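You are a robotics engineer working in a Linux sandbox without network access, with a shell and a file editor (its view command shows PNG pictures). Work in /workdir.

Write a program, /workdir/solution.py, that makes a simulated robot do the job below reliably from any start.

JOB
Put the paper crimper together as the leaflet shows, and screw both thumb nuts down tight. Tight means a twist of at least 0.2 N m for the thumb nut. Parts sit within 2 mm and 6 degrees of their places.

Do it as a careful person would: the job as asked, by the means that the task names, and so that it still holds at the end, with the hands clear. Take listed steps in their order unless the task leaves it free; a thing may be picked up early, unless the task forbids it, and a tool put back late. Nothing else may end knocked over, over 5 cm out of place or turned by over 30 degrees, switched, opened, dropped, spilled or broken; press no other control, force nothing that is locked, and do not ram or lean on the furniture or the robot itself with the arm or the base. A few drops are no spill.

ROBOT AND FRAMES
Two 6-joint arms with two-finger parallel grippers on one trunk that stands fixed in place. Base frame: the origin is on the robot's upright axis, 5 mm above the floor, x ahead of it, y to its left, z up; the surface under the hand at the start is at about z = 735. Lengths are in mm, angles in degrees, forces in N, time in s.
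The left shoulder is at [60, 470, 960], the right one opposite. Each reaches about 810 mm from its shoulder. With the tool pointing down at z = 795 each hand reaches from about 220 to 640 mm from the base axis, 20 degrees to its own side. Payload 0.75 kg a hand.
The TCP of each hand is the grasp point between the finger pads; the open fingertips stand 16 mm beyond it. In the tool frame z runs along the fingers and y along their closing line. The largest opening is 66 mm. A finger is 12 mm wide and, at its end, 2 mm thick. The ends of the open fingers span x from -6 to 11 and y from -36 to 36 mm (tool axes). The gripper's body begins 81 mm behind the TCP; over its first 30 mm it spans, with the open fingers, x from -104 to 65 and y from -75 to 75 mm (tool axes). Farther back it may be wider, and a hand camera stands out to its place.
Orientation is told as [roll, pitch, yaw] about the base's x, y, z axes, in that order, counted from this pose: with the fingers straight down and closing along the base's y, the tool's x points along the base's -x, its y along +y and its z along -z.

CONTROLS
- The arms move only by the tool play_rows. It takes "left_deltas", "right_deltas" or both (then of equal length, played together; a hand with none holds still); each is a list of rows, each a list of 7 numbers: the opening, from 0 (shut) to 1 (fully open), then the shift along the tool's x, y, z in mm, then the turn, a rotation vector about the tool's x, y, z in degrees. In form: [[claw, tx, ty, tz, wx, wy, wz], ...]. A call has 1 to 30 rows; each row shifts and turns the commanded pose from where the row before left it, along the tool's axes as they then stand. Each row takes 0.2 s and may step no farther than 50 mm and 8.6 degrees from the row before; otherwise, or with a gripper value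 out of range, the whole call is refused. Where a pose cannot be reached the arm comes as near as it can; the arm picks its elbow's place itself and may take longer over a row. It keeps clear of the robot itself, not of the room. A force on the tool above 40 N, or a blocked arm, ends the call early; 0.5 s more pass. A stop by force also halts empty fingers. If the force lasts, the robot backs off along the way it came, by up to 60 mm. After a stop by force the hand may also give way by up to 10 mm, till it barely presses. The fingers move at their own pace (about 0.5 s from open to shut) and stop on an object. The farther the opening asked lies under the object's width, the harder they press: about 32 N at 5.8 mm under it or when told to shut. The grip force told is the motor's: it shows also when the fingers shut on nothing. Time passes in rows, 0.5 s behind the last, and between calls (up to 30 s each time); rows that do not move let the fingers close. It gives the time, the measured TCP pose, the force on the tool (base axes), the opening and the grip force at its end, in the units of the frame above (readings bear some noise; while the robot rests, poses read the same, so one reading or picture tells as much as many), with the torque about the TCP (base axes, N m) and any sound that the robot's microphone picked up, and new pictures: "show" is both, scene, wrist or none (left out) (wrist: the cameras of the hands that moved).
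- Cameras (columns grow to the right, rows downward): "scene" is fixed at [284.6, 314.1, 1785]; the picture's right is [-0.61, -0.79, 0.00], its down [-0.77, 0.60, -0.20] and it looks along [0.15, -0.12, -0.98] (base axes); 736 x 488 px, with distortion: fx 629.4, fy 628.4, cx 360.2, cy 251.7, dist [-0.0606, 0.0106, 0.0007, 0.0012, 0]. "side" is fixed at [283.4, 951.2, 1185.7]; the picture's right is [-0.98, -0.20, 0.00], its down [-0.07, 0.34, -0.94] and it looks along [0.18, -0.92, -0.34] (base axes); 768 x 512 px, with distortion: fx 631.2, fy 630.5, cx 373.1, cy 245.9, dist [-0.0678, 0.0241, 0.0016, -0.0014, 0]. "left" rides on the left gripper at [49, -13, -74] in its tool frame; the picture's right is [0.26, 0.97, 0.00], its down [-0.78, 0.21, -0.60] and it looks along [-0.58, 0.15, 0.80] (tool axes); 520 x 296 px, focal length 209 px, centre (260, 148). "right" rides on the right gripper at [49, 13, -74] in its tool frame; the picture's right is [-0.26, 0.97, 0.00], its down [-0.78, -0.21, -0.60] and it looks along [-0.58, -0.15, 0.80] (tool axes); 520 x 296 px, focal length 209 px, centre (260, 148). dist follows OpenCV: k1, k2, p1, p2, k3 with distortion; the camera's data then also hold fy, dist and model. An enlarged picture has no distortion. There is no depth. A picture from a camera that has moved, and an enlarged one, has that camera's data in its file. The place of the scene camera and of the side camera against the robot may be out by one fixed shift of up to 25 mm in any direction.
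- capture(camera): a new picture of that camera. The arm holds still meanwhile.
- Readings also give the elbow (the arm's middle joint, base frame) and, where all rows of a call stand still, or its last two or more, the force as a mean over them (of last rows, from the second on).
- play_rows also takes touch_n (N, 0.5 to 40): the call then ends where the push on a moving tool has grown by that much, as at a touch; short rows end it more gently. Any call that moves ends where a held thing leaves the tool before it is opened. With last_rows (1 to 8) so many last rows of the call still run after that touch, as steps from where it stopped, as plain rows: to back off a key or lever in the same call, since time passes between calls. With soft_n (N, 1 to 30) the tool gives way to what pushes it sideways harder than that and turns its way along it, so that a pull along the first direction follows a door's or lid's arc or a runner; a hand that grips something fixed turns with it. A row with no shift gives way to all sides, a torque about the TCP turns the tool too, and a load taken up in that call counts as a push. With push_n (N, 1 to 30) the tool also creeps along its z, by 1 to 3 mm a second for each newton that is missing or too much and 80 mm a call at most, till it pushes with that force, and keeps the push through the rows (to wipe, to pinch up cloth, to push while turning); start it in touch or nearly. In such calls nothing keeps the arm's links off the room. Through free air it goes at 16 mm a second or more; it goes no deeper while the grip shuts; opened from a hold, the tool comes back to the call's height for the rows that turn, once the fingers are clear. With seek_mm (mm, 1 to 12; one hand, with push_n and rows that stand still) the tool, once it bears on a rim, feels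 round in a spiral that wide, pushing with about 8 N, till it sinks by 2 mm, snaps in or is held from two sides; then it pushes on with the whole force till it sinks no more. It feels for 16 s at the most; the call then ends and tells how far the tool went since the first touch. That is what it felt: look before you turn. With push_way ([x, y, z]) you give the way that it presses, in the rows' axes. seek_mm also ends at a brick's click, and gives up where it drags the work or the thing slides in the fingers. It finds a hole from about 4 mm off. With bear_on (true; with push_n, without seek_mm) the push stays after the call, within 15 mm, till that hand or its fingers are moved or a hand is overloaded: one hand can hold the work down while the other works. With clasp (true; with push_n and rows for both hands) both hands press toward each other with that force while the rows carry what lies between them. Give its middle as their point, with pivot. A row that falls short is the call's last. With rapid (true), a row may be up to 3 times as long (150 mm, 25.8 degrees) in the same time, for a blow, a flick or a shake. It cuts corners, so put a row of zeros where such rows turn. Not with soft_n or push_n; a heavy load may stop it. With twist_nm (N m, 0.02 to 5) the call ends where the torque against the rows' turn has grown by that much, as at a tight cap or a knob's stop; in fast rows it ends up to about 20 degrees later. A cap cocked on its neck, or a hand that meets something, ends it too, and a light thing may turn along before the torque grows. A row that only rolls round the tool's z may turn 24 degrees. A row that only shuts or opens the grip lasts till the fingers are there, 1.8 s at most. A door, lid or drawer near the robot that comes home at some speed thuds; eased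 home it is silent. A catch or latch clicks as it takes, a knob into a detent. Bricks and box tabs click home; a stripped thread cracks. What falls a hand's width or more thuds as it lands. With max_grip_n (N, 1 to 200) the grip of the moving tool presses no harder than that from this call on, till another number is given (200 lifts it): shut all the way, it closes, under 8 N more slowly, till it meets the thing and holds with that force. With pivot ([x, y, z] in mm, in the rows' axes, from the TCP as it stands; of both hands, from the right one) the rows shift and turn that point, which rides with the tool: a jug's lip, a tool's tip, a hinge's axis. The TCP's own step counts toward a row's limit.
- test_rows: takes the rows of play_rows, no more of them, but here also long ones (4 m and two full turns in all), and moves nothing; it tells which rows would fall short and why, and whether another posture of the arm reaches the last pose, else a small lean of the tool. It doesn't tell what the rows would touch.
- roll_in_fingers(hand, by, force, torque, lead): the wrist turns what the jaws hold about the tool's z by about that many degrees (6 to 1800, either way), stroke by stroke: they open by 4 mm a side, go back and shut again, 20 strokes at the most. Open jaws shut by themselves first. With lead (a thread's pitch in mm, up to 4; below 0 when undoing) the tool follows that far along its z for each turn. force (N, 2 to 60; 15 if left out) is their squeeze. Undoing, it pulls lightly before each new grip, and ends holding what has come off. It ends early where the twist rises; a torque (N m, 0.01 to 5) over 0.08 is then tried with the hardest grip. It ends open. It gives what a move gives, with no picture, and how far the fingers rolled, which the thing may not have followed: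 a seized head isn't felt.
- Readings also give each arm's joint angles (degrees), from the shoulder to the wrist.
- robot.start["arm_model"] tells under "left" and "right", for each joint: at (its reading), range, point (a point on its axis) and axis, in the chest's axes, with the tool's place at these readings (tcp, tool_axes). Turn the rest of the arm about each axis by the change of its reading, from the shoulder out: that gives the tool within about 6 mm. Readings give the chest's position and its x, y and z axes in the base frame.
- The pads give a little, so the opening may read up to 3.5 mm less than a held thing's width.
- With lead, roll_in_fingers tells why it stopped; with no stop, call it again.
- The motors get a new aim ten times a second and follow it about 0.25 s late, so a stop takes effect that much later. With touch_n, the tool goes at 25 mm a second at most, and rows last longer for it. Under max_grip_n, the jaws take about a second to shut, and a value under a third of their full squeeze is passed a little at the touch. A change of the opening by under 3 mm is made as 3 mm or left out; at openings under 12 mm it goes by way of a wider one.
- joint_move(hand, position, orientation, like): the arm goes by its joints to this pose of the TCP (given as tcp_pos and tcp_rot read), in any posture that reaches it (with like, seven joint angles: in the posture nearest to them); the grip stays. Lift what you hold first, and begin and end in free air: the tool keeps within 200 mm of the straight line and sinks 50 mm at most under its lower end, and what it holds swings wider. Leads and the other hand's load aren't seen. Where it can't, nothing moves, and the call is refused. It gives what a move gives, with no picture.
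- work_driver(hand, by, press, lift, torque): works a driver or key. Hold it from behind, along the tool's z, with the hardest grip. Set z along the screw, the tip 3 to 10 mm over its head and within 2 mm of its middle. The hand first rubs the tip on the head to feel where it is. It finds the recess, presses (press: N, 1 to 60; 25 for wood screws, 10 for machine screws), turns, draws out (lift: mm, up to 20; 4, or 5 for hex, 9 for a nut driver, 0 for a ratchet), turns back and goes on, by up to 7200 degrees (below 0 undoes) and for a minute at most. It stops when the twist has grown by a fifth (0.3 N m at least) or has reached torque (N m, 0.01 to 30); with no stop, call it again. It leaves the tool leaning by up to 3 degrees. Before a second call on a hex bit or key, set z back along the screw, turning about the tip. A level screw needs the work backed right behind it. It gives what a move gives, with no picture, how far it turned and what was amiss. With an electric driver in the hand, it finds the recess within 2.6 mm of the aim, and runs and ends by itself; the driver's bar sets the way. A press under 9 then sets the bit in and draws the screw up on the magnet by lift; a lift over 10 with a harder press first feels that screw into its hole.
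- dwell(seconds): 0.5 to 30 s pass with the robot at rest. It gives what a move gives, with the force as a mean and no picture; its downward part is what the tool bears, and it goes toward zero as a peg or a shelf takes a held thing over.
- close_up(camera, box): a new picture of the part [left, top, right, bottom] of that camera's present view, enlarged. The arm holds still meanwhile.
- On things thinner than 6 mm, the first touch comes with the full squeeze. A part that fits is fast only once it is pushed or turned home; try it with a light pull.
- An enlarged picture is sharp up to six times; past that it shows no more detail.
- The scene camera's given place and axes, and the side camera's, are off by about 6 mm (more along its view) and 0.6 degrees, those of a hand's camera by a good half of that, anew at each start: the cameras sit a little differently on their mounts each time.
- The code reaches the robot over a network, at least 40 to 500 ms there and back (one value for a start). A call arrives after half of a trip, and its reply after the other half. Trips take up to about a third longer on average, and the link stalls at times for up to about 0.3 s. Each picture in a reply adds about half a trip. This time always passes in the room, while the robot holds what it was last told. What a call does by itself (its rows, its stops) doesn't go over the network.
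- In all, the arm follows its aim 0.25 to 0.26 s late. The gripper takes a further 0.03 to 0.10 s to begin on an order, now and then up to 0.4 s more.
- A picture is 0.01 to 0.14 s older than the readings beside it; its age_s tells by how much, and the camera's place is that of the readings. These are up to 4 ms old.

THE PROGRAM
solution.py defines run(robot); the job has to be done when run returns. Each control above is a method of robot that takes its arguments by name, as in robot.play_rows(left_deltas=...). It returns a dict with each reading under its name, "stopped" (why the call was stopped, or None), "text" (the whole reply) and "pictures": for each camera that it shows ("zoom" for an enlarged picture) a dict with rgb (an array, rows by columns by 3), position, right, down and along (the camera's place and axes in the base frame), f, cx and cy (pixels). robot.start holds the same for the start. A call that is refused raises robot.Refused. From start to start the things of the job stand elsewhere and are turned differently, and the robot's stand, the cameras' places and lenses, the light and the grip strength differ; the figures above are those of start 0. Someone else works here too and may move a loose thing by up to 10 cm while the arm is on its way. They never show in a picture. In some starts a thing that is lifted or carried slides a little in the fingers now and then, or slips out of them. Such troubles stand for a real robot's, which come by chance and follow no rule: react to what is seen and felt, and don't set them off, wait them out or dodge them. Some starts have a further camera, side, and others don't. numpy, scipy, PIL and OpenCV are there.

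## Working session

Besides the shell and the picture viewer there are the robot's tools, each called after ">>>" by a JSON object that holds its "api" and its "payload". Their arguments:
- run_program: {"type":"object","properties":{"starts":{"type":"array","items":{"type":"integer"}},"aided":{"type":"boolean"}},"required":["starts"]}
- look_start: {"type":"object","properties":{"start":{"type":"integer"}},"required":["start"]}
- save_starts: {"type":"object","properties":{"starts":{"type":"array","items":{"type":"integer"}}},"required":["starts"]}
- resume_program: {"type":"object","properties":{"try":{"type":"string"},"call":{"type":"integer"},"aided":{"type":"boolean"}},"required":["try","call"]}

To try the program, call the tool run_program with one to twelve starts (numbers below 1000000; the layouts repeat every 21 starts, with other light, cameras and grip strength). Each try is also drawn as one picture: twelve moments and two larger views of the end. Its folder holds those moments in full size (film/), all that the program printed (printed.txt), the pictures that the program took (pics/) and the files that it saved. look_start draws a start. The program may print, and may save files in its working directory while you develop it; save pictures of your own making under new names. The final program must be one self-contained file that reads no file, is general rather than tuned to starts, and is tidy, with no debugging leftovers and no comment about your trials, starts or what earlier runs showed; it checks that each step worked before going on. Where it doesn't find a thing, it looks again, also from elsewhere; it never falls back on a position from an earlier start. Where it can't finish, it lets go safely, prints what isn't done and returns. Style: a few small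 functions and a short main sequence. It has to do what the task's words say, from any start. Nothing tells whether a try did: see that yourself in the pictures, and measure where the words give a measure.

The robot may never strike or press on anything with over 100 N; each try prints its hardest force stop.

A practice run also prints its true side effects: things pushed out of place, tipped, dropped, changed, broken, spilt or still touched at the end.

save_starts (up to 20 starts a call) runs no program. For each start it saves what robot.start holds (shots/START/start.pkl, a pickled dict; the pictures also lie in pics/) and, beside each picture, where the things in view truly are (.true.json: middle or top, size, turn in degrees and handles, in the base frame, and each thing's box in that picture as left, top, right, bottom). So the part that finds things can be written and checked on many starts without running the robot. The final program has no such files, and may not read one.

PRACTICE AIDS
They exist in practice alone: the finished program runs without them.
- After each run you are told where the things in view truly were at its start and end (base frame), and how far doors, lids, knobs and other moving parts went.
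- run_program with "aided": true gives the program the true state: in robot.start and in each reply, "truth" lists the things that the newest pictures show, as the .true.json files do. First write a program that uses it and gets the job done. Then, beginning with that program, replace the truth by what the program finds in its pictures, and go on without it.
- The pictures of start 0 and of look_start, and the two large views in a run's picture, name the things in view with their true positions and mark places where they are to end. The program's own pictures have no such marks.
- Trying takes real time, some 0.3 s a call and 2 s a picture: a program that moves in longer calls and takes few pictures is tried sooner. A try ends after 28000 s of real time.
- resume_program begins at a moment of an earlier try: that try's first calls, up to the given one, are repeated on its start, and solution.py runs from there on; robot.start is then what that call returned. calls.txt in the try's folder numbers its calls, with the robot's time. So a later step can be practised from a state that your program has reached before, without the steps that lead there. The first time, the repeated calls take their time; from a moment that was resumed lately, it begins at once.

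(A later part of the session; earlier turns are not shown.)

```bash
cd /workdir && cat src/f_kinds.py src/g_cell.py src/h_travel.py
```

```text
# ---------------------------------------------------------------- how things look, lie and are held

@dataclass(eq=False)
class Grip:
    hold: np.ndarray        # the part's pose in the tool
    width: float
    cost: float
    final: bool             # good enough to put the part in its place with


@dataclass(eq=False)
class Kind:
    name: str
    shape: Shape
    tint: tuple             # least and most of log(red / green) and log(blue / green), against the bench
    patch: tuple            # length, width and height above the table of what shows that tint from above
    rests: list             # the ways it may lie, from the middle of that patch
    grips: list = ()
    twins: list = ()        # turns that leave it fit for its place
    entry: float = 0.0      # its height above its place where it may first catch on the frame
    sides: list = ()        # directions in it that may point up half way through turning it over

    @property
    def small(self):
        return np.ptp(self.shape.corners) < 30


def holding(attitude, lean, depth, point=(0, 0, 0), x=TIP[0]):
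    """The hold with a point of the part depth mm behind the fingertips, the tool leaning about its closing line."""
    return shift(x, 0, TIP[2] - depth) @ turn(y=lean) @ DOWN @ attitude @ inv(shift(*point))


def roller_grips(middle):
    return [Grip(holding(turn(z=end) @ turn(x=spin), lean, 7, (middle, 0, 0), 1), 30, 0, lean == 0 and end == 0)
            for end, spin, lean in product((0, 180), range(-40, 41, 5), range(-45, 46, 5))]


def block_grips():
    across = [Grip(holding(turn(z=side), lean, depth, (0, 0, 2.5)), 20, depth == 0, abs(lean) <= 20)
              for side, lean, depth in product((-90, 90), range(-180, 180, 5), (0, 2))]
    return across + [Grip(holding(turn(x=side), lean, 2), 16, 2, False)
                     for side, lean in product((-90, 90), range(-180, 180, 5))]


def plate_grips():
    return [Grip(holding(turn(z=end), lean, depth), 54, cost, -15 <= lean <= 35)
            for end, lean, (depth, cost) in product((0, 180), range(-45, 46, 5), ((12, 0), (7, 2), (3, 4), (1.5, 10)))]


def nut_grips():
    return [Grip(holding(turn(z=yaw), lean, 3 if lean else 6.5, (0, 0, 3)), 26, 0, lean == 0)
            for yaw, lean in product(range(0, 360, 15), range(-180, 180, 5))]


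def post_grips(width, yaw, *points):
    """Grips by which the frame or the board can be slid over the table, at points in their order of preference."""
    return [Grip(holding(turn(z=yaw + side), lean, 0, point), width, 8 * rank, False)
            for (rank, point), side, lean in product(enumerate(points), (0, 180), range(-45, 46, 5))]


def rough_grips(shape, pose):
    """Grips of a small part as it lies, from all sides."""
    def width(way):
        return np.ptp(apply(way, shape.corners)[:, 1])

    narrowest = min(spun([placed(pose, np.zeros(3))], 1, 180), key=width)
    return [Grip(holding(way, lean, 2), width(way), (width(way) - width(narrowest)) / 2, False)
            for way, lean in product(spun([narrowest], 15), range(-50, 51, 5))]


def spun(attitudes, step, end=360):
    return [turn(z=yaw) @ attitude for attitude in attitudes for yaw in range(0, end, step)]


TEAL, WHITE = (-3, -0.2, -0.3, 0.5), (0.1, 0.0)
ROLLS = [turn(x=spin) for spin in range(-60, 61, 5)]
A_LEAFLET = Kind("leaflet", LEAFLET, (), (), [])
A_FRAME = Kind("frame", FRAME, TEAL, (160, 110, 25), [LEVEL], post_grips(12, 90, (-40, 0, 36), (-40, 16, 60), (-40, -16, 60)))
A_CLOSED_FRAME = replace(A_FRAME, shape=CLOSED_FRAME)
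A_BOARD = Kind("parts board", BOARD, (0.19, 0.6, -0.37, -0.08), (270, 220, 8), [LEVEL],
               post_grips(30, 0, (-30, -6, 20), (-110, -6, 20)))
A_DRIVE_ROLLER = Kind("drive roller", DRIVE_ROLLER, (0.7, 4, -0.6, 0.6), (18, 40, 35), spun([shift(x=-62.6)], 10),
                      roller_grips(5), ROLLS, POST_TOP - 47 + 6)
AN_UPPER_ROLLER = Kind("upper roller", UPPER_ROLLER, (0.05, 0.3, -0.03, 0.3), (60, 29, 32), [LEVEL],
                       roller_grips(0), spun(ROLLS, 180), POST_TOP - 77 + 6)
A_PLATE = Kind("top plate", PLATE, TEAL, (110, 54, 25), [LEVEL], plate_grips(), spun([LEVEL], 180), 20)
A_BLOCK = Kind("bearing block", BLOCK, (0.05, 0.19, -0.075, 0.05), (20, 20, 16),
               spun([LEVEL, turn(x=180)], 20, 180) + spun([turn(x=90), turn(y=90), turn(x=28), turn(y=28)], 20),
               block_grips(), spun([LEVEL], 180), 16, [(0, 1, 0), (0, -1, 0)])
A_NUT = Kind("thumb nut", NUT, (0.1, 0.75, -3, -0.38), (22, 22, 16),
             [LEVEL, turn(y=180)] + spun([turn(y=25), turn(y=54), turn(y=90), turn(y=155)], 24),
             nut_grips(), spun([LEVEL], 15), 12, ring(1, 0))
# ---------------------------------------------------------------- what stands where

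BENCH = np.dstack(np.meshgrid(np.arange(190.0, 780, 2), np.arange(-480.0, 540, 2), indexing="ij"))
LOOSE = [A_DRIVE_ROLLER, AN_UPPER_ROLLER, A_PLATE, A_NUT, A_NUT, A_BLOCK, A_BLOCK]


@dataclass(eq=False)
class Thing:
    kind: Kind
    pose: np.ndarray = None
    seat: np.ndarray = None     # its pose in the frame, once it is put in


class Cell:
    """The robot and what is known about the things before it."""

    def __init__(self, robot):
        self.robot, self.table, self.scene = robot, 735.0, Camera(robot, "scene")
        self.arms = self.left, self.right = Arm(robot, "left"), Arm(robot, "right")
        self.things = [Thing(kind) for kind in [A_LEAFLET, A_FRAME, A_BOARD] + LOOSE]
        self.leaflet, self.frame, self.board = self.things[:3]
        self.homes, self.empty_spots = {}, []

    def loose(self, kind):
        return [thing for thing in self.things if thing.kind is kind and thing.seat is None]

    def missing(self):
        return [thing for thing in self.things if thing.pose is None and thing not in (self.left.load, self.right.load)]

    def lying(self):
        return [thing for thing in self.things if thing.kind in LOOSE and thing.seat is None and thing.pose is not None]

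    def solids(self, *but):
        return [(thing.kind.shape, thing.pose if thing.seat is None else self.frame.pose @ thing.seat)
                for thing in self.things
                if (thing if thing.seat is None else self.frame).pose is not None and thing not in but]

    def blockers(self, arm, thing):
        """What may hide a thing from a hand's camera."""
        near = [(shape, pose) for shape, pose in self.solids(thing, arm.load, self.leaflet, self.board)
                if norm((pose - arm.tool)[:2, 3]) < 200]
        held = [(arm.load.kind.shape, arm.tool @ arm.hold)] if arm.load not in (None, thing) else []
        return fingers(arm.tool, arm.opening) + held + near

    def landed(self, thing, pose, way=UP, start=10.0):
        """The pose moved down along a way, from start mm higher, till it rests on something. Rollers tip too."""
        shape, way, rests = thing.kind.shape, way / way[2], []
        under = [(BOARD_AS_SUPPORT if other is BOARD else other, place)
                 for other, place in self.solids(thing, self.leaflet) if thing not in (self.frame, self.board)]
        for pose in [levelled(pose) @ turn(y=tip) for tip in (0, -4, 4, -8, 8)] if shape.shiny else [pose]:
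            height, bottom = start, self.table - lowest(shape, pose)
            while height > bottom and (room := gap([(shape, shift(*height * way) @ pose)], under)) > -1.0:
                height -= max(room, 0.5)
            rests.append(shift(*(height + 1.0 if height > bottom else bottom) * way) @ pose)
        return min(rests, key=lambda rest: rest[2, 3])


def tints(view, level, known):
    """The bench as from straight above: log(red / green) and log(blue / green) against its own colour.

    Known solids are left out, and small spots that outshine the bench count as white.
    """
    pixels = view.project(np.insert(BENCH, 2, level, axis=2))
    rgb = view.rgb.copy()
    for shape, pose in known:
        cv2.fillConvexPoly(rgb, cv2.convexHull(view.project(apply(pose, shape.corners)).round().astype(np.int32)), 0)
    rgb = cv2.remap(rgb, pixels.astype(np.float32), None, cv2.INTER_LINEAR)
    colours = np.log(rgb + 8.0)
    seen = colours[view.contains(pixels)]
    colours -= np.median(seen[seen[:, 1] >= np.median(seen[:, 1])], axis=0)
    tint = (colours[..., ::2] - colours[..., 1:2]) * (colours.max(2, keepdims=True) > -1.6)
    tint[((colours > 0.03) & (rgb > 1.12 * cv2.medianBlur(rgb, 31))).all(2)] = WHITE
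    return tint


def patches(cell, view, kind):
    """Poses of the patches of a kind's colour and size that no known thing accounts for, likeliest first."""
    length, width, height = kind.patch
    tint = tints(view, cell.table + height, cell.solids(cell.board, None if kind.tint == TEAL else cell.frame))
    mask = ((tint > kind.tint[::2]) & (tint < kind.tint[1::2])).all(2).astype(np.float32)
    reach = int(np.hypot(length, width) / 4) + 7
    across = 2 * np.dstack(np.mgrid[-reach:reach + 1, -reach:reach + 1])
    yaws, answers = range(-180, 0, 6 if length != width else 180), []
    for yaw in yaws:
        outside = (abs(across @ turn(z=yaw)[:2, :2]) - (length / 2, width / 2)).max(2)
        inner, rim = outside <= 0, (outside > 2) & (outside < 12)
        answers.append(cv2.filter2D(mask, -1, inner / inner.sum() - rim / rim.sum()))
    answer, turns = np.max(answers, axis=0), np.argmax(answers, axis=0)
    for _ in range(6):
        at = np.unravel_index(answer.argmax(), answer.shape)
        if answer[at] < 0.2:
            return
        yield shift(*BENCH[at], cell.table + height) @ turn(z=yaws[turns[at]])
        answer[norm(BENCH - BENCH[at], axis=2) < 0.4 * (length + width)] = 0


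def recognise(cell, camera, thing, patch):
    """Look closely at a patch. Gives the pose that the thing has if it is there, and its score."""
    kind, way = thing.kind, camera.pose[:3, 3] - patch[:3, 3]
    guesses = [standing(kind.shape, patch @ rest, cell.table) for rest in kind.rests]
    if thing not in (cell.frame, cell.board):
        first = cell.landed(thing, patch @ kind.rests[0], way, 130)
        guesses = [placed(rest, first[:3, 3]) if kind.small else cell.landed(thing, patch @ rest, way, 30)
                   for rest in kind.rests]
    view = camera.look([apply(guess, box(*zip(*kind.shape.bounds))) for guess in guesses], 15)
    pose, score = match(view, kind.shape, guesses, 5 + kind.patch[0] / 10, slack=(10, 8))
    return cell.landed(thing, levelled(pose) if angle(pose[:3, 2], UP) < 7 else pose, way, 20), score


def search(cell, camera):
    """Look over the bench for the things whose places are not known."""
    view = camera.look(np.insert(BENCH[::20, ::20], 2, cell.table, axis=2), 100)
    if cell.leaflet.pose is None:
        guesses = [shift(BENCH.max() - 100, y, cell.table) @ turn(z=yaw) for y in (0, 160, 320) for yaw in range(-108, -70, 3)]
        cell.leaflet.pose = match(view, LEAFLET, guesses, 90, slack=(10, 1))[0]
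    for kind in dict.fromkeys(thing.kind for thing in cell.missing()):
        missing = [thing for thing in cell.missing() if thing.kind is kind]
        for pose, score in best([recognise(cell, camera, missing[0], patch) for patch in patches(cell, view, kind)], 6):
            if camera is cell.scene and any(norm(pose[:2, 3] - spot) < 12 for spot in cell.empty_spots):
                continue
            if missing and score > kind.shape.certain and gap([(kind.shape, pose)], cell.solids(cell.board, cell.leaflet)) > -4:
                missing.pop().pose = pose
# ---------------------------------------------------------------- getting about

WRIST_HEIGHT, WRIST_REACH = 385.0, 555.0


def above(cell, arm, pose):
    """The pose lifted to where the hand clears everything in any attitude."""
    wrist = arm.wrist(pose)
    inward = wrist[:2] * min(WRIST_REACH / norm(wrist[:2]) - 1, 0)
    return shift(*inward, max(cell.table + WRIST_HEIGHT - arm.shoulder[2] - wrist[2], 0)) @ pose


def rise(cell, arm):
    high = above(cell, arm, arm.tool)
    if high[2, 3] - arm.tool[2, 3] > 25:
        arm.line(high, pace=20)


def park(cell, arm):
    place = above(cell, arm, shift(*arm.shoulder + (240, 45 * (arm is cell.left), 0)) @ DOWN)
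    if norm((place - arm.tool)[:3, 3]) > 40:
        rise(cell, arm)
        arm.jump(place)


def travel(cell, arm, goal):
    park(cell, cell.right if arm is cell.left else cell.left)
    rise(cell, arm)
    arm.jump(above(cell, arm, goal))
    arm.line(goal, pace=20)


def hand(tool, opening):
    return fingers(tool, opening) + [(HAND_BODY, tool)]


def clearance(cell, solids, *but):
    """How far some solids are from the robot's pedestal, the things and the table, whose height is known best."""
    over_table = min(lowest(*solid) for solid in solids) - cell.table
    return min(3 * over_table, gap(solids, cell.solids(*but) + [(PEDESTAL, LEVEL)]))


def viewpoints(cell, arm, point, distance):
    """Poses of the open hand from which its camera sees a point between the fingers, the most upright first."""
    sight = arm.camera.mount[:3, 3] + distance * unit(TIP - arm.camera.mount[:3, 3])
    toward = shift(*point) @ turn(z=heading(point - arm.shoulder))
    for lean, roll, yaw in product((0, -15, 15, -30, -45), (0, 15, -15), (0, 30, -30, 60, -60, 90, -90)):
        tool = toward @ turn(roll, lean) @ turn(z=yaw) @ DOWN @ inv(shift(*sight))
        if arm.reaches(tool, above(cell, arm, tool)) and clearance(cell, hand(tool, FULL_OPENING)) > 14:
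            yield tool


def sight(cell, arm, thing, guesses, span):
    """Measure a thing's pose with a hand's camera, starting from the likeliest guess."""
    shape, blockers = thing.kind.shape, cell.blockers(arm, thing)
    plane = arm.tool @ turn(x=90) if thing is arm.load else LEVEL
    view = arm.camera.look(apply(guesses[0], shape.corners), span + 4)
    pose, score = match(view, shape, guesses[:1], span, blockers, plane=plane)
    if len(guesses) > 1:
        move, span = (shift(*(pose - guesses[0])[:3, 3]), 5) if score > shape.likely else (LEVEL, span)
        other = match(view, shape, [move @ guess for guess in guesses[1:]], span, blockers, plane=plane)
        pose, score = other if other[1] > score + 0.02 else (pose, score)
    if score < shape.likely:
        raise Trouble(f"the {thing.kind.name} is not where it was expected")
    return pose


# ---------------------------------------------------------------- measuring the robot's own errors

def calibrate_camera(arm):
    """Find how the hand's camera sits from the dark outline of the open fingers."""
    tips = Shape([shape.bodies[0] + pose[:3, 3] for shape, pose in fingers(LEVEL, arm.opening)], 0.5)
    tips.sharp[:] = False
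    for depths in (range(-21, 22, 3), [0]):
        view = arm.camera.look(apply(arm.tool, box([0], (-45, 45), (0, 16))), 8)
        grey = view.rgb.mean(2)
        dark, light = np.percentile(grey, (2, 70))
        view.rgb = np.dstack([255 * np.clip((grey - dark) / (light - dark), 0.25, 0.7)] * 3)
        guesses = [slide(view, tips, shift(*depth * view.pose[:3, 2]) @ arm.tool, 14, plane=view.pose)[0] for depth in depths]
        pose, score = best(fit(view, tips, guess, reaches=(30, 20, 12, 8, 5, 3, 2, 2), slack=(8, 0.4))
                           for guess in [arm.tool] + guesses)[0]
        if score < 0.65:
            raise Trouble(f"the {arm.name} camera does not make out its fingers")
        arm.camera.mount = inv(pose) @ view.pose


def sightings(cell, arm, thing, count):
    """Measure a thing from unlike postures. Gives the joint readings, each with the thing's pose in the tool."""
    middle = apply(thing.pose, np.mean(thing.kind.shape.bounds, axis=0))
    poses = [tool for distance in (220, 270) for tool in viewpoints(cell, arm, middle, distance)
             if tool[2, 3] > cell.table + 165]
    postures, used, found = [arm.joints_for(tool) * (2, 1, 1, 1, 1, 0.4) for tool in poses], [], []
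    while len(found) < count and len(used) < min(2 * count, len(poses)):
        k = np.argmax([min((norm(q - other) for other in used), default=0) for q in postures])
        used.append(postures[k])
        travel(cell, arm, poses[k])
        view = arm.camera.look(apply(thing.pose, thing.kind.shape.corners), 35)
        guesses = [thing.pose @ turn(z=yaw) for yaw in (0, -4, 4)]
        pose, _ = match(view, thing.kind.shape, guesses, 50, fingers(arm.tool, arm.opening), slack=(30, 10))
        pose, score = fit(view, thing.kind.shape, pose, fingers(arm.tool, arm.opening), slack=(30, 10))
        if score > 0.55:
            found.append((arm, arm.joints, thing, inv(arm.tool) @ pose))
    if len(found) < 2:
        raise Trouble(f"the {arm.name} camera does not make out the {thing.kind.name}")
    return found


def calibrate_arms(cell, marks):
    """Find the joints' errors, the table's height and the scene camera's place from views of two level things."""
    seen = (sightings(cell, cell.right, marks[1], 5) + sightings(cell, cell.left, marks[1], 3)
            + sightings(cell, cell.left, marks[0], 4))
    rough = {mark: levelled(mark.pose) for mark in marks}
    spread = np.r_[np.tile([1, 1, 1, 2.5, 2.5, 1.5, 0.4, 0.4], 2), [100] * 8]

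    def adopt(x):
        cell.left.errors, cell.right.errors = x[:8], x[8:16]
        return {mark: rough[mark] @ shift(*move[:3]) @ turn(z=move[3]) for mark, move in zip(marks, x[16:].reshape(2, 4))}

    def misfit(x):
        poses = adopt(x)
        return np.concatenate([to_step(inv(arm.pose_at(q)) @ poses[mark] @ inv(held)) * (1, 1, 1, 5, 5, 5)
                               for arm, q, mark, held in seen] + [x / spread])

    result = least_squares(misfit, np.zeros(24), loss="soft_l1", f_scale=2)
    if np.percentile(abs(result.fun), 90) > 5:
        adopt(np.zeros(24))
        raise Trouble("the views do not agree")
    poses = adopt(result.x)
    cell.table = poses[cell.frame][2, 3]
    eye = cell.scene.mount

    def camera_misfit(x):
        corners = box((-55, 55), (-27, 27), [0])
        given, true = (apply(inv(camera), np.vstack([apply(pose, corners) for pose in marked]))
                       for camera, marked in ((eye, [mark.pose for mark in marks]), (eye @ from_step(x), poses.values())))
        return np.r_[1000 * (unit(given) - unit(true)).ravel(), (given - true)[:, 2] / 15, x / np.repeat([15, 0.6], 3)]

    cell.scene.mount = eye @ from_step(least_squares(camera_misfit, np.zeros(6)).x)
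```

```bash
cd /workdir && cat src/i_plan.py src/k_assembly.py src/e_arm.py
```

```text
# ---------------------------------------------------------------- choosing a grip

STANDOFF, SPARE = 40.0, 11.0
MOST_LEAN = 56.0
LEANING = np.array([DOWN @ turn(y=lean) for lean in range(-50, 51, 5)])


@dataclass
class Move:
    cost: float
    arm: Arm = None
    grip: Grip = None
    target: np.ndarray = None   # where the thing goes: on the table or, if final, in the frame
    final: bool = False


def effort(cell, arm, tool):
    """The cost of an awkward posture; infinite out of reach."""
    lean, ready = angle(-tool[:3, 2], UP), tool @ shift(z=-STANDOFF)
    if lean > MOST_LEAN or not arm.reaches(tool, ready, above(cell, arm, ready), above(cell, arm, tool), tool):
        return np.inf
    q = arm.joints_for(tool)
    return (lean / 20) ** 2 + (q[5] / 120) ** 2 + max(25 - q[4], 0) / 5 + (max(75 - q[2], 0) / 16) ** 2


def crowding(room, wanted=6.0):
    """The cost of a tight spot; infinite where there is no room."""
    return max(wanted - room, 0) ** 2 / 2 if room > 1.0 else np.inf


def tightness(cell, part, pose, grip):
    """The cost of what is in the hand's way as it takes or leaves a part."""
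    tool = pose @ inv(grip.hold)
    ready = tool @ shift(z=-STANDOFF)
    room = gap(hand(tool, grip.width + SPARE + 4), [(part.kind.shape, pose)])
    for on_way in (tool, between(tool, ready, 0.4), ready, shift(z=25) @ tool, shift(z=60) @ tool):
        if room > 1:
            room = min(room, clearance(cell, hand(on_way, grip.width + SPARE), part))
    return crowding(room)


def cheapest(moves, extra_cost, count=1):
    """The cheapest moves once an extra cost, slow to work out, is added."""
    kept = []
    for move in sorted(moves, key=lambda move: move.cost):
        if move.cost == np.inf or len(kept) == count and move.cost >= kept[-1].cost - 0.5:
            break
        move.cost += extra_cost(move)
        kept = sorted(kept + [move] * int(move.cost < np.inf), key=lambda move: move.cost)[:count]
    return kept


def pickups(cell, part, pose, arms, grips, count):
    moves = [Move(grip.cost + effort(cell, arm, pose @ inv(grip.hold)), arm, grip) for arm, grip in product(arms, grips)]
    return cheapest(moves, lambda move: tightness(cell, part, pose, move.grip), count)


def direct_moves(cell, part, pose, seat):
    """The best way, if there is one, for the left hand to take a part straight to its place."""
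    def tool(move, height):
        return cell.frame.pose @ shift(z=height) @ move.target @ inv(move.grip.hold)

    picks = pickups(cell, part, pose, [cell.left], [grip for grip in part.kind.grips if grip.final], 12)
    moves = [Move(pick.cost, pick.arm, pick.grip, seat @ twin, True) for twin, pick in product(part.kind.twins, picks)]
    for move in moves:
        move.cost += effort(cell, move.arm, tool(move, 0))
    return cheapest(moves, lambda move: crowding(clearance(cell, hand(tool(move, 7), move.grip.width + 6), part), 4))


def free_spots(cell, part, arm):
    """Roomy spots on the table within easy reach of an arm and of the left one."""
    scored = []
    for x, y in product(range(270, 420, 25), range(-130, 340, 30)):
        pose = standing(part.kind.shape, shift(x, y) @ turn(z=-90), cell.table)
        room = gap([(part.kind.shape, pose)], cell.solids(part) + [(PEDESTAL, shift(x=45))], 45)
        scored.append((pose[:3, 3], room - sum(each.beyond(pose[:3, 3], 520) ** 2 / 120 for each in (arm, cell.left))))
    return [spot for spot, _ in best(scored, 5)]


def overhang(part, attitude, grip):
    """How far the hand reaches under a held part, with a little to spare."""
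    return max(lowest(part.kind.shape, attitude) + 1.5 - min(lowest(*solid) for solid in hand(attitude @ inv(grip.hold), 0)), 0)


def attitudes(part, grip, ups):
    """How a held part can meet the table with one of some directions in it about up, each with its cost."""
    parts = LEANING @ grip.hold
    off = np.degrees(np.arccos(np.clip((parts[:, 2, :3] @ np.transpose(ups)).max(1), -1, 1)))
    return [(parts[k], off[k] / 2 + 16 * (1 + LEANING[k, 2, 2]))
            for k in np.flatnonzero(off < (11 if part.kind.small else 2))
            if overhang(part, parts[k], grip) < (1.5 if part.kind.small else 4)]


def put_downs(cell, part, arm, grip, choices):
    """The best places on the table for a held part, in one of some attitudes; one for each way it may face."""
    def extra_cost(move):
        room = gap([(part.kind.shape, move.target)], cell.solids(part))
        return crowding(room - 6, 9) + tightness(cell, part, move.target, grip)

    spots, moves = free_spots(cell, part, arm), []
    choices = [(attitude, cell.table + overhang(part, attitude, grip), cost) for attitude, cost in choices]
    for yaw in range(0, 360, 30):
        targets = [(standing(part.kind.shape, placed(turn(z=yaw) @ attitude, spot), level), cost)
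                   for (attitude, level, cost), spot in product(choices, spots)]
        moves += cheapest([Move(cost + effort(cell, arm, target @ inv(grip.hold)) / 2, arm, grip, target)
                           for target, cost in targets], extra_cost)
    return sorted(moves, key=lambda move: move.cost)


def staged_moves(cell, part, pose, grips, ups):
    """Ways to lay a part within the left hand's reach with one of some directions in it up, the best first."""
    choices = {}
    for grip in grips:
        if ways := attitudes(part, grip, ups):
            choices[replace(grip, cost=grip.cost + min(cost for _, cost in ways))] = ways
    for pick in pickups(cell, part, pose, cell.arms, choices, 4):
        for move in put_downs(cell, part, pick.arm, pick.grip, choices[pick.grip]):
            yield replace(move, cost=move.cost + pick.cost)


def plan(cell, part, seat):
    """The next move for a part: into its place, else upright onto the table, else onto its side, else just elsewhere."""
    kind, upright = part.kind, [twin[2, :3] for twin in part.kind.twins]

    def direct(pose):
        return direct_moves(cell, part, pose, seat)

    def righting(pose):
        return staged_moves(cell, part, pose, kind.grips, upright)

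    def tipping(pose):
        return staged_moves(cell, part, pose, kind.grips, kind.sides)

    def shifting(pose):
        return staged_moves(cell, part, pose, rough_grips(kind.shape, pose), [pose[2, :3]])

    for move in direct(part.pose):
        return move
    pairs = [(righting, direct), (tipping, righting), (shifting, lambda pose: chain(righting(pose), tipping(pose)))]
    for first, second in pairs if kind.small else pairs[:1]:
        ways = ((move, -move.cost - after.cost) for move in first(part.pose) for after in islice(second(move.target), 1))
        for move, _ in best(islice(ways, 2 if first is righting else 8)):
            return move
    raise Trouble(f"no hand can take the {kind.name}")


def way_to_let_go(cell, arm):
    """The move that lays what a hand holds most flatly on the table, however it is held."""
    parts = [placed(part, np.zeros(3)) for part in LEANING @ arm.hold]
    choices = [(part, -3 * lowest(arm.load.kind.shape, part)) for part in parts]
    for move in put_downs(cell, arm.load, arm, Grip(arm.hold, arm.opening + 4, 0, False), choices):
        return move
    raise Trouble(f"there is no room to put the {arm.load.kind.name} down")


def way_to_slide(cell, thing, way):
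    moves = [Move(grip.cost + sum(effort(cell, arm, pose @ inv(grip.hold)) for pose in (thing.pose, way @ thing.pose)) / 2,
                  arm, grip, way @ thing.pose) for arm, grip in product(cell.arms, thing.kind.grips)]
    for move in cheapest(moves, lambda move: tightness(cell, thing, thing.pose, move.grip)):
        return move
    raise Trouble(f"no hand can slide the {thing.kind.name}")


def frame_awkwardness(cell, pose):
    """The cost of a frame that is far from the left arm or in the way to a part, and of pulling it along the pads."""
    across, along = abs((inv(cell.frame.pose) @ pose)[:2, 3])
    cost = cell.left.beyond(apply(pose, (*STUDS[0], 0)), 535) / 5 + max(along - across / 2, 0) / 8
    for part in cell.lying():
        place = part.pose[:2, 3]
        cost += (25 - gap([(FRAME, pose)], [(part.kind.shape, part.pose)], 25)) / 2
        if part.kind.small:
            cost += max(140 - norm(place + 70 * unit(cell.left.shoulder[:2] - place) - pose[:2, 3]), 0) / 5
    return cost


def board_awkwardness(cell, pose):
    """The cost of a board whose load is hard to reach. The plate is held best if it need not change hands."""
    cost = 0
    for part in cell.lying():
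        place = (inv(cell.board.pose) @ part.pose)[:3, 3]
        if BOARD.depth(place * (1, 1, 0) + UP) > 0 and not part.kind.small:
            arms, reach = ([cell.left], 655) if part.kind is A_PLATE else (cell.arms, 672)
            cost += min(arm.beyond(apply(pose, place), reach) for arm in arms) ** 2 / 70
    return cost


def handiest_place(cell, thing, awkwardness):
    """Where the frame or the board is best slid to; its own pose if it is best left alone."""
    shape, start = thing.kind.shape, thing.pose
    around = [solid for solid in cell.solids() if gap([(shape, start)], [solid]) > 3] + [(PEDESTAL, LEVEL)]

    def in_the_way(move):
        room = min(gap([(shape, between(start, move.target, share))], around, 40) for share in np.linspace(0.2, 1, 6))
        return max(gap([(shape, start)], around, 40) - room, 0) / 6 + 8 * (room < 2)

    moves = [Move(awkwardness(cell, start), target=start)]
    for length, way in product(range(30, 250, 15), range(90, 271, 15)):
        target = shift(*length * turn(z=way)[:3, 0]) @ start
        moves.append(Move(4 + length / 50 + awkwardness(cell, target), target=target))
    return cheapest(moves, in_the_way)[0].target
# ---------------------------------------------------------------- putting parts in

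def sight_frame(cell, arm, span):
    cell.frame.pose = sight(cell, arm, cell.frame, [cell.frame.pose], span)


def peek_at_frame(cell, arm, over):
    """The plate hides the frame, so look at it from beside the pose over it."""
    def edges_in_view(tool):
        view = View(arm.camera.plain, tool @ arm.camera.mount)
        return len(outline(view, FRAME, cell.frame.pose, fingers(tool, arm.opening) + [(PLATE, tool @ arm.hold)], 5000)[0])

    tools = [shift(*aside) @ over for aside in ring(55, 0, sides=12)]
    tool, _ = best((tool, edges_in_view(tool) * arm.reaches(over, tool)) for tool in tools)[0]
    arm.line(tool)
    sight_frame(cell, arm, 10)
    arm.line(over)


def insert(cell, part, move):
    """Line the held part up over its place and lower it in. Where it catches, lift it and try again."""
    arm, frame, entry = move.arm, cell.frame, part.kind.entry
    bottom = entry - 4 if part.kind is A_NUT else 2

    def tool(height):
        return frame.pose @ shift(z=height) @ move.target @ inv(arm.hold)

    def lowered():
        for height, goal in [(height, tool(height)) for height in [*np.arange(entry - 5, bottom + 3, -8), bottom]]:
            arm.line(goal, pace=3)
            if height > entry - 20:
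                check_hold(cell, arm)
            held = inv(frame.pose) @ arm.tool @ arm.hold
            left = held[2, 3] - move.target[2, 3]
            if left > height + 3 or angle(held[:3, 0], move.target[:3, 0]) > 7:
                return left < bottom + 5
        return True

    check_hold(cell, arm, 5)
    travel(cell, arm, tool(entry + 22))
    for span in (15, 3, 3, 3, 3, 3):
        check_hold(cell, arm, 5)
        arm.line(tool(entry + 12))
        if part.kind is A_PLATE:
            peek_at_frame(cell, arm, tool(entry + 12))
        else:
            sight_frame(cell, arm, span)
        check_hold(cell, arm)
        settle(arm, tool(entry + 2), 0.8)
        if lowered():
            return
        arm.line(frame.pose @ shift(z=entry + 12 + move.target[2, 3] - (inv(frame.pose) @ arm.tool @ arm.hold)[2, 3])
                 @ inv(frame.pose) @ arm.tool, pace=5)
    raise Trouble(f"the {part.kind.name} does not go in")


def check_seat(cell, arm, part, seat):
    """Count a part as fitted if it is seen in its place; a nut, anywhere on its thread."""
    part.pose = sight(cell, arm, part, [cell.frame.pose @ shift(z=THREAD * (part.kind is A_NUT)) @ seat], 4)
    off = shift(*-seat[:3, 3]) @ inv(cell.frame.pose) @ part.pose @ inv(placed(seat, np.zeros(3)))
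    if norm(off[:2, 3]) > 3.5 or off[2, 3] > 2 + THREAD * (part.kind is A_NUT) or angle(off[:3, 2], UP) > 6:
        raise Trouble(f"the {part.kind.name} does not sit in its place")
    part.seat = seat
    if part.kind is A_PLATE:
        cell.frame.kind = A_CLOSED_FRAME
        cell.things.remove(part)


# ---------------------------------------------------------------- screwing a nut down

NUT_IN_PADS = TIP - 5 * UP
SNUG, TIGHT, AMPLE = 0.18, 0.27, 0.36       # N m at the wrist, whose own friction takes up to 0.06


def swivel(arm, start, begin, end):
    """Turn the tool clockwise about the nut in its pads, from one angle past a pose to another."""
    angles = np.linspace(begin, end, int(abs(end - begin) / 8) + 2)[1:]
    arm.follow([start @ shift(*NUT_IN_PADS) @ turn(z=each) @ shift(*-NUT_IN_PADS) for each in angles])


def stroke(arm, step, most, enough, count):
    """Turn the nut step by step till the twist is enough, then open and turn back.

    Gives the hardest twist that was felt, as a mean over count steps.
    """
    start, readings, twist, turned = arm.tool, [], 0.0, 0
    while turned < most and twist < enough:
        swivel(arm, start, turned, turned + step)
        turned += step
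        readings.append(arm.twist)
        twist = max(twist, sum(readings[-count:]) / count)
    arm.grip(40)
    swivel(arm, start, turned, 0)
    return twist


def wound_back(arm, nut):
    """The pose from which a stroke begins."""
    tool = placed(DOWN, nut.pose[:3, 3])
    return tool @ turn(z=-160 - arm.joints_for(tool)[5]) @ shift(*-NUT_IN_PADS)


def grip_nut(cell, arm, nut):
    """Close the fingers with the nut in the middle of the pads, lest it roll out of them."""
    for _ in range(5):
        nut.pose = sight(cell, arm, nut, [nut.pose], 5)
        if norm((wound_back(arm, nut) - arm.tool)[:3, 3] * (1, 1, 0.6)) < 1:
            break
        arm.come_again(wound_back(arm, nut))
    arm.grip(0)
    if arm.opening < 21:
        raise Trouble("the fingers missed the thumb nut")


def screw_down(cell, seat):
    """Run a nut down in long strokes till it is snug, then tighten it in short, slow ones."""
    arm, twist = cell.left, 0.0
    nut = min((thing for thing in cell.things if thing.seat is not None), key=lambda it: norm((it.seat - seat)[:3, 3]))
    nut.pose = cell.frame.pose @ seat @ shift(z=THREAD / 2)
    travel(cell, arm, shift(z=20) @ wound_back(arm, nut))
    nut.pose = sight(cell, arm, nut, [nut.pose], 10)
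    arm.grip(40)
    for _ in range(14):
        grip_nut(cell, arm, nut)
        if twist < SNUG:
            twist = stroke(arm, 20, 320, SNUG, 1)
        elif (twist := stroke(arm, 3, 48, AMPLE, 3)) >= TIGHT:
            break
    else:
        raise Trouble("the thumb nut does not get tight")
    release(arm)
    sight_frame(cell, arm, 10)
    if (inv(cell.frame.pose @ seat) @ sight(cell, arm, nut, [nut.pose], 5))[2, 3] > 2:
        raise Trouble("the thumb nut is tight, but not down on the plate")
    print(f"A thumb nut is down, with {twist:.2f} N m at the wrist.")
# ---------------------------------------------------------------- the arms

UPPER_ARM, FOREARM, HAND = np.array([59.6, 0.0, 300.0]), 300.0, 199.7
JOINT_RANGE = np.array([(-170, 170), (-60, 68), (32, 165), (-120, 120), (11, 120), (-165, 165)])


class Arm:
    """One arm. Its poses are true ones: the measured errors of its joints are taken out of the readings."""

    def __init__(self, robot, name):
        model = robot.start["arm_model"][name]
        self.robot, self.name, self.side = robot, name, model["axis"][0][2]
        self.shoulder = np.add(robot.start["chest position"], model["point"][1])
        self.errors, self.trim, self.claw = np.zeros(8), np.zeros(6), 1.0
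        self.note(robot.start)
        self.command = self.joints
        self.camera = Camera(robot, name, self)
        self.load, self.hold = None, None

    def note(self, reply):
        pose = shift(*reply[self.name + "_tcp_pos"])
        pose[:3, :3] = Rotation.from_euler("xyz", reply[self.name + "_tcp_rot"], degrees=True).as_matrix()
        self.joints = self.solve(pose @ DOWN)
        self.opening = reply[self.name + "_width"]
        self.twist = reply[self.name + "_wrist_torque"] @ pose[:3, 2]
        return reply

    def chain(self, q):
        return (shift(*self.shoulder) @ turn(z=q[0]) @ turn(y=q[1]) @ shift(*UPPER_ARM) @ turn(y=q[2])
                @ shift(z=FOREARM) @ turn(z=q[3]) @ turn(y=q[4]) @ turn(z=q[5]) @ shift(z=HAND))

    def wrist(self, pose):
        """Where the wrist is, from the shoulder."""
        return pose[:3, 3] - HAND * pose[:3, 2] - self.shoulder

    def beyond(self, point, radius):
        """How far a point lies outside a circle round the shoulder, seen from above."""
        return max(norm((point - self.shoulder)[:2]) - radius, 0)

    def solve(self, pose):
        wrist = self.wrist(pose)
        upper, reach, crook = norm(UPPER_ARM), norm(wrist), angle(UPPER_ARM, UP)
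        bend, lift = np.degrees(np.arccos(np.clip(
            [(reach ** 2 - upper ** 2 - FOREARM ** 2) / (2 * upper * FOREARM),
             (reach ** 2 + upper ** 2 - FOREARM ** 2) / (2 * upper * reach)], -1, 1)))
        q = [heading(wrist), angle(wrist, UP) - lift - crook, bend + crook]
        rest = (turn(z=q[0]) @ turn(y=q[1] + q[2]))[:3, :3].T @ pose[:3, :3]
        return np.array(q + [heading(rest[:, 2]), angle(rest[:, 2], UP), heading(rest[2] * (-1, 1, 0))])

    def pose_at(self, q):
        return self.chain(q + self.errors[:6]) @ turn(*self.errors[6:])

    def joints_for(self, pose):
        return self.solve(pose @ turn(*-self.errors[6:])) - self.errors[:6]

    @property
    def tool(self):
        return self.pose_at(self.joints)

    def reaches(self, *poses):
        """Whether the arm gets from pose to pose within its joints' ranges."""
        last = None
        for pose in poses:
            if norm(self.wrist(pose)) > norm(UPPER_ARM) + FOREARM:
                return False
            q = self.joints_for(pose)
            if (q != np.clip(q, *JOINT_RANGE.T)).any() or last is not None and abs(q - last).max() > 70:
                return False
            last = q
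        return True

    def lag(self, q, sense):
        """How far weight and friction leave the joints from their command as they turn one way, or stand."""
        out = norm(self.wrist(self.chain(q))[:2])
        sag = np.array([0.02, 0.0038 * out - 0.4, 0.45, 0.03, 0.05, 0.0])
        return sag + self.trim - sense * np.array([0.13, 0.0013 * out + 0.5, 0.5, 0.16, 0.25, 0.15])

    def call(self, control, command, **arguments):
        """Work a control that is to leave the joints with a command. A stop leaves them where they are."""
        try:
            reply = self.note(control(**arguments))
        except self.robot.Refused as refusal:
            raise Trouble(f"the {self.name} arm cannot make a move: {refusal}") from refusal
        if reply["stopped"] or "out of reach" in reply["text"]:
            self.command = self.joints
            raise Trouble(f"the {self.name} arm stopped: {reply['stopped'] or 'out of reach'}")
        self.command = command

    def play(self, commands):
        """Step the command through joint angles."""
        for first in range(0, len(commands), 30):
            batch = commands[first:first + 30]
            poses = [self.chain(q) for q in [self.command] + batch]
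            rows = [[self.claw, *to_step(inv(a) @ b).round(6).tolist()] for a, b in zip(poses, poses[1:])]
            self.call(self.robot.play_rows, batch[-1], **{self.name + "_deltas": rows})

    def line(self, *goals, pace=14.0):
        """Move straight from pose to pose, by about pace mm a row."""
        poses = []
        for start, goal in zip((self.tool, *goals), goals):
            step = to_step(inv(start) @ goal)
            shares = np.linspace(0, np.pi / 2, int(max(norm(step[:3]) / pace, norm(step[3:]) / 4)) + 4)[1:]
            poses += [between(start, goal, share) for share in np.sin(shares)]
        self.follow(poses)

    def follow(self, poses):
        """Go through poses, one a row, each joint led by its lag."""
        path = [self.joints] + [self.joints_for(pose) for pose in poses]
        senses = np.clip(np.diff(path, axis=0) / 0.02, -1, 1)
        commands = [q - self.lag(q, sense) for q, sense in zip(path, [0.7 * senses[0], *senses])]
        self.play(commands + commands[-1:])

    def come_again(self, goal):
        """Small steps stick in the joints, so back off and come down afresh, learning from the miss."""
        self.line(shift(z=6) @ goal, goal)
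        self.trim = np.clip(self.trim + 0.4 * (self.joints - self.joints_for(goal)), -1, 1)

    def jump(self, goal):
        """Go through free air by the joints; this also sets the command afresh."""
        q = self.joints_for(goal)
        pose, self.trim = self.chain(q) @ DOWN, np.zeros(6)
        self.call(self.robot.joint_move, q, hand=self.name, position=pose[:3, 3].tolist(),
                  orientation=Rotation.from_matrix(pose[:3, :3]).as_euler("xyz", degrees=True).tolist(),
                  like=np.insert(q * (self.side, 1, 1, self.side, 1, self.side), 2, 0).tolist())

    def grip(self, opening):
        """Move the fingers, with the arm pressing on nothing."""
        self.claw = float(np.clip(opening / FULL_OPENING, 0, 1))
        self.play([self.joints - self.lag(self.joints, 0)] * 5)
```

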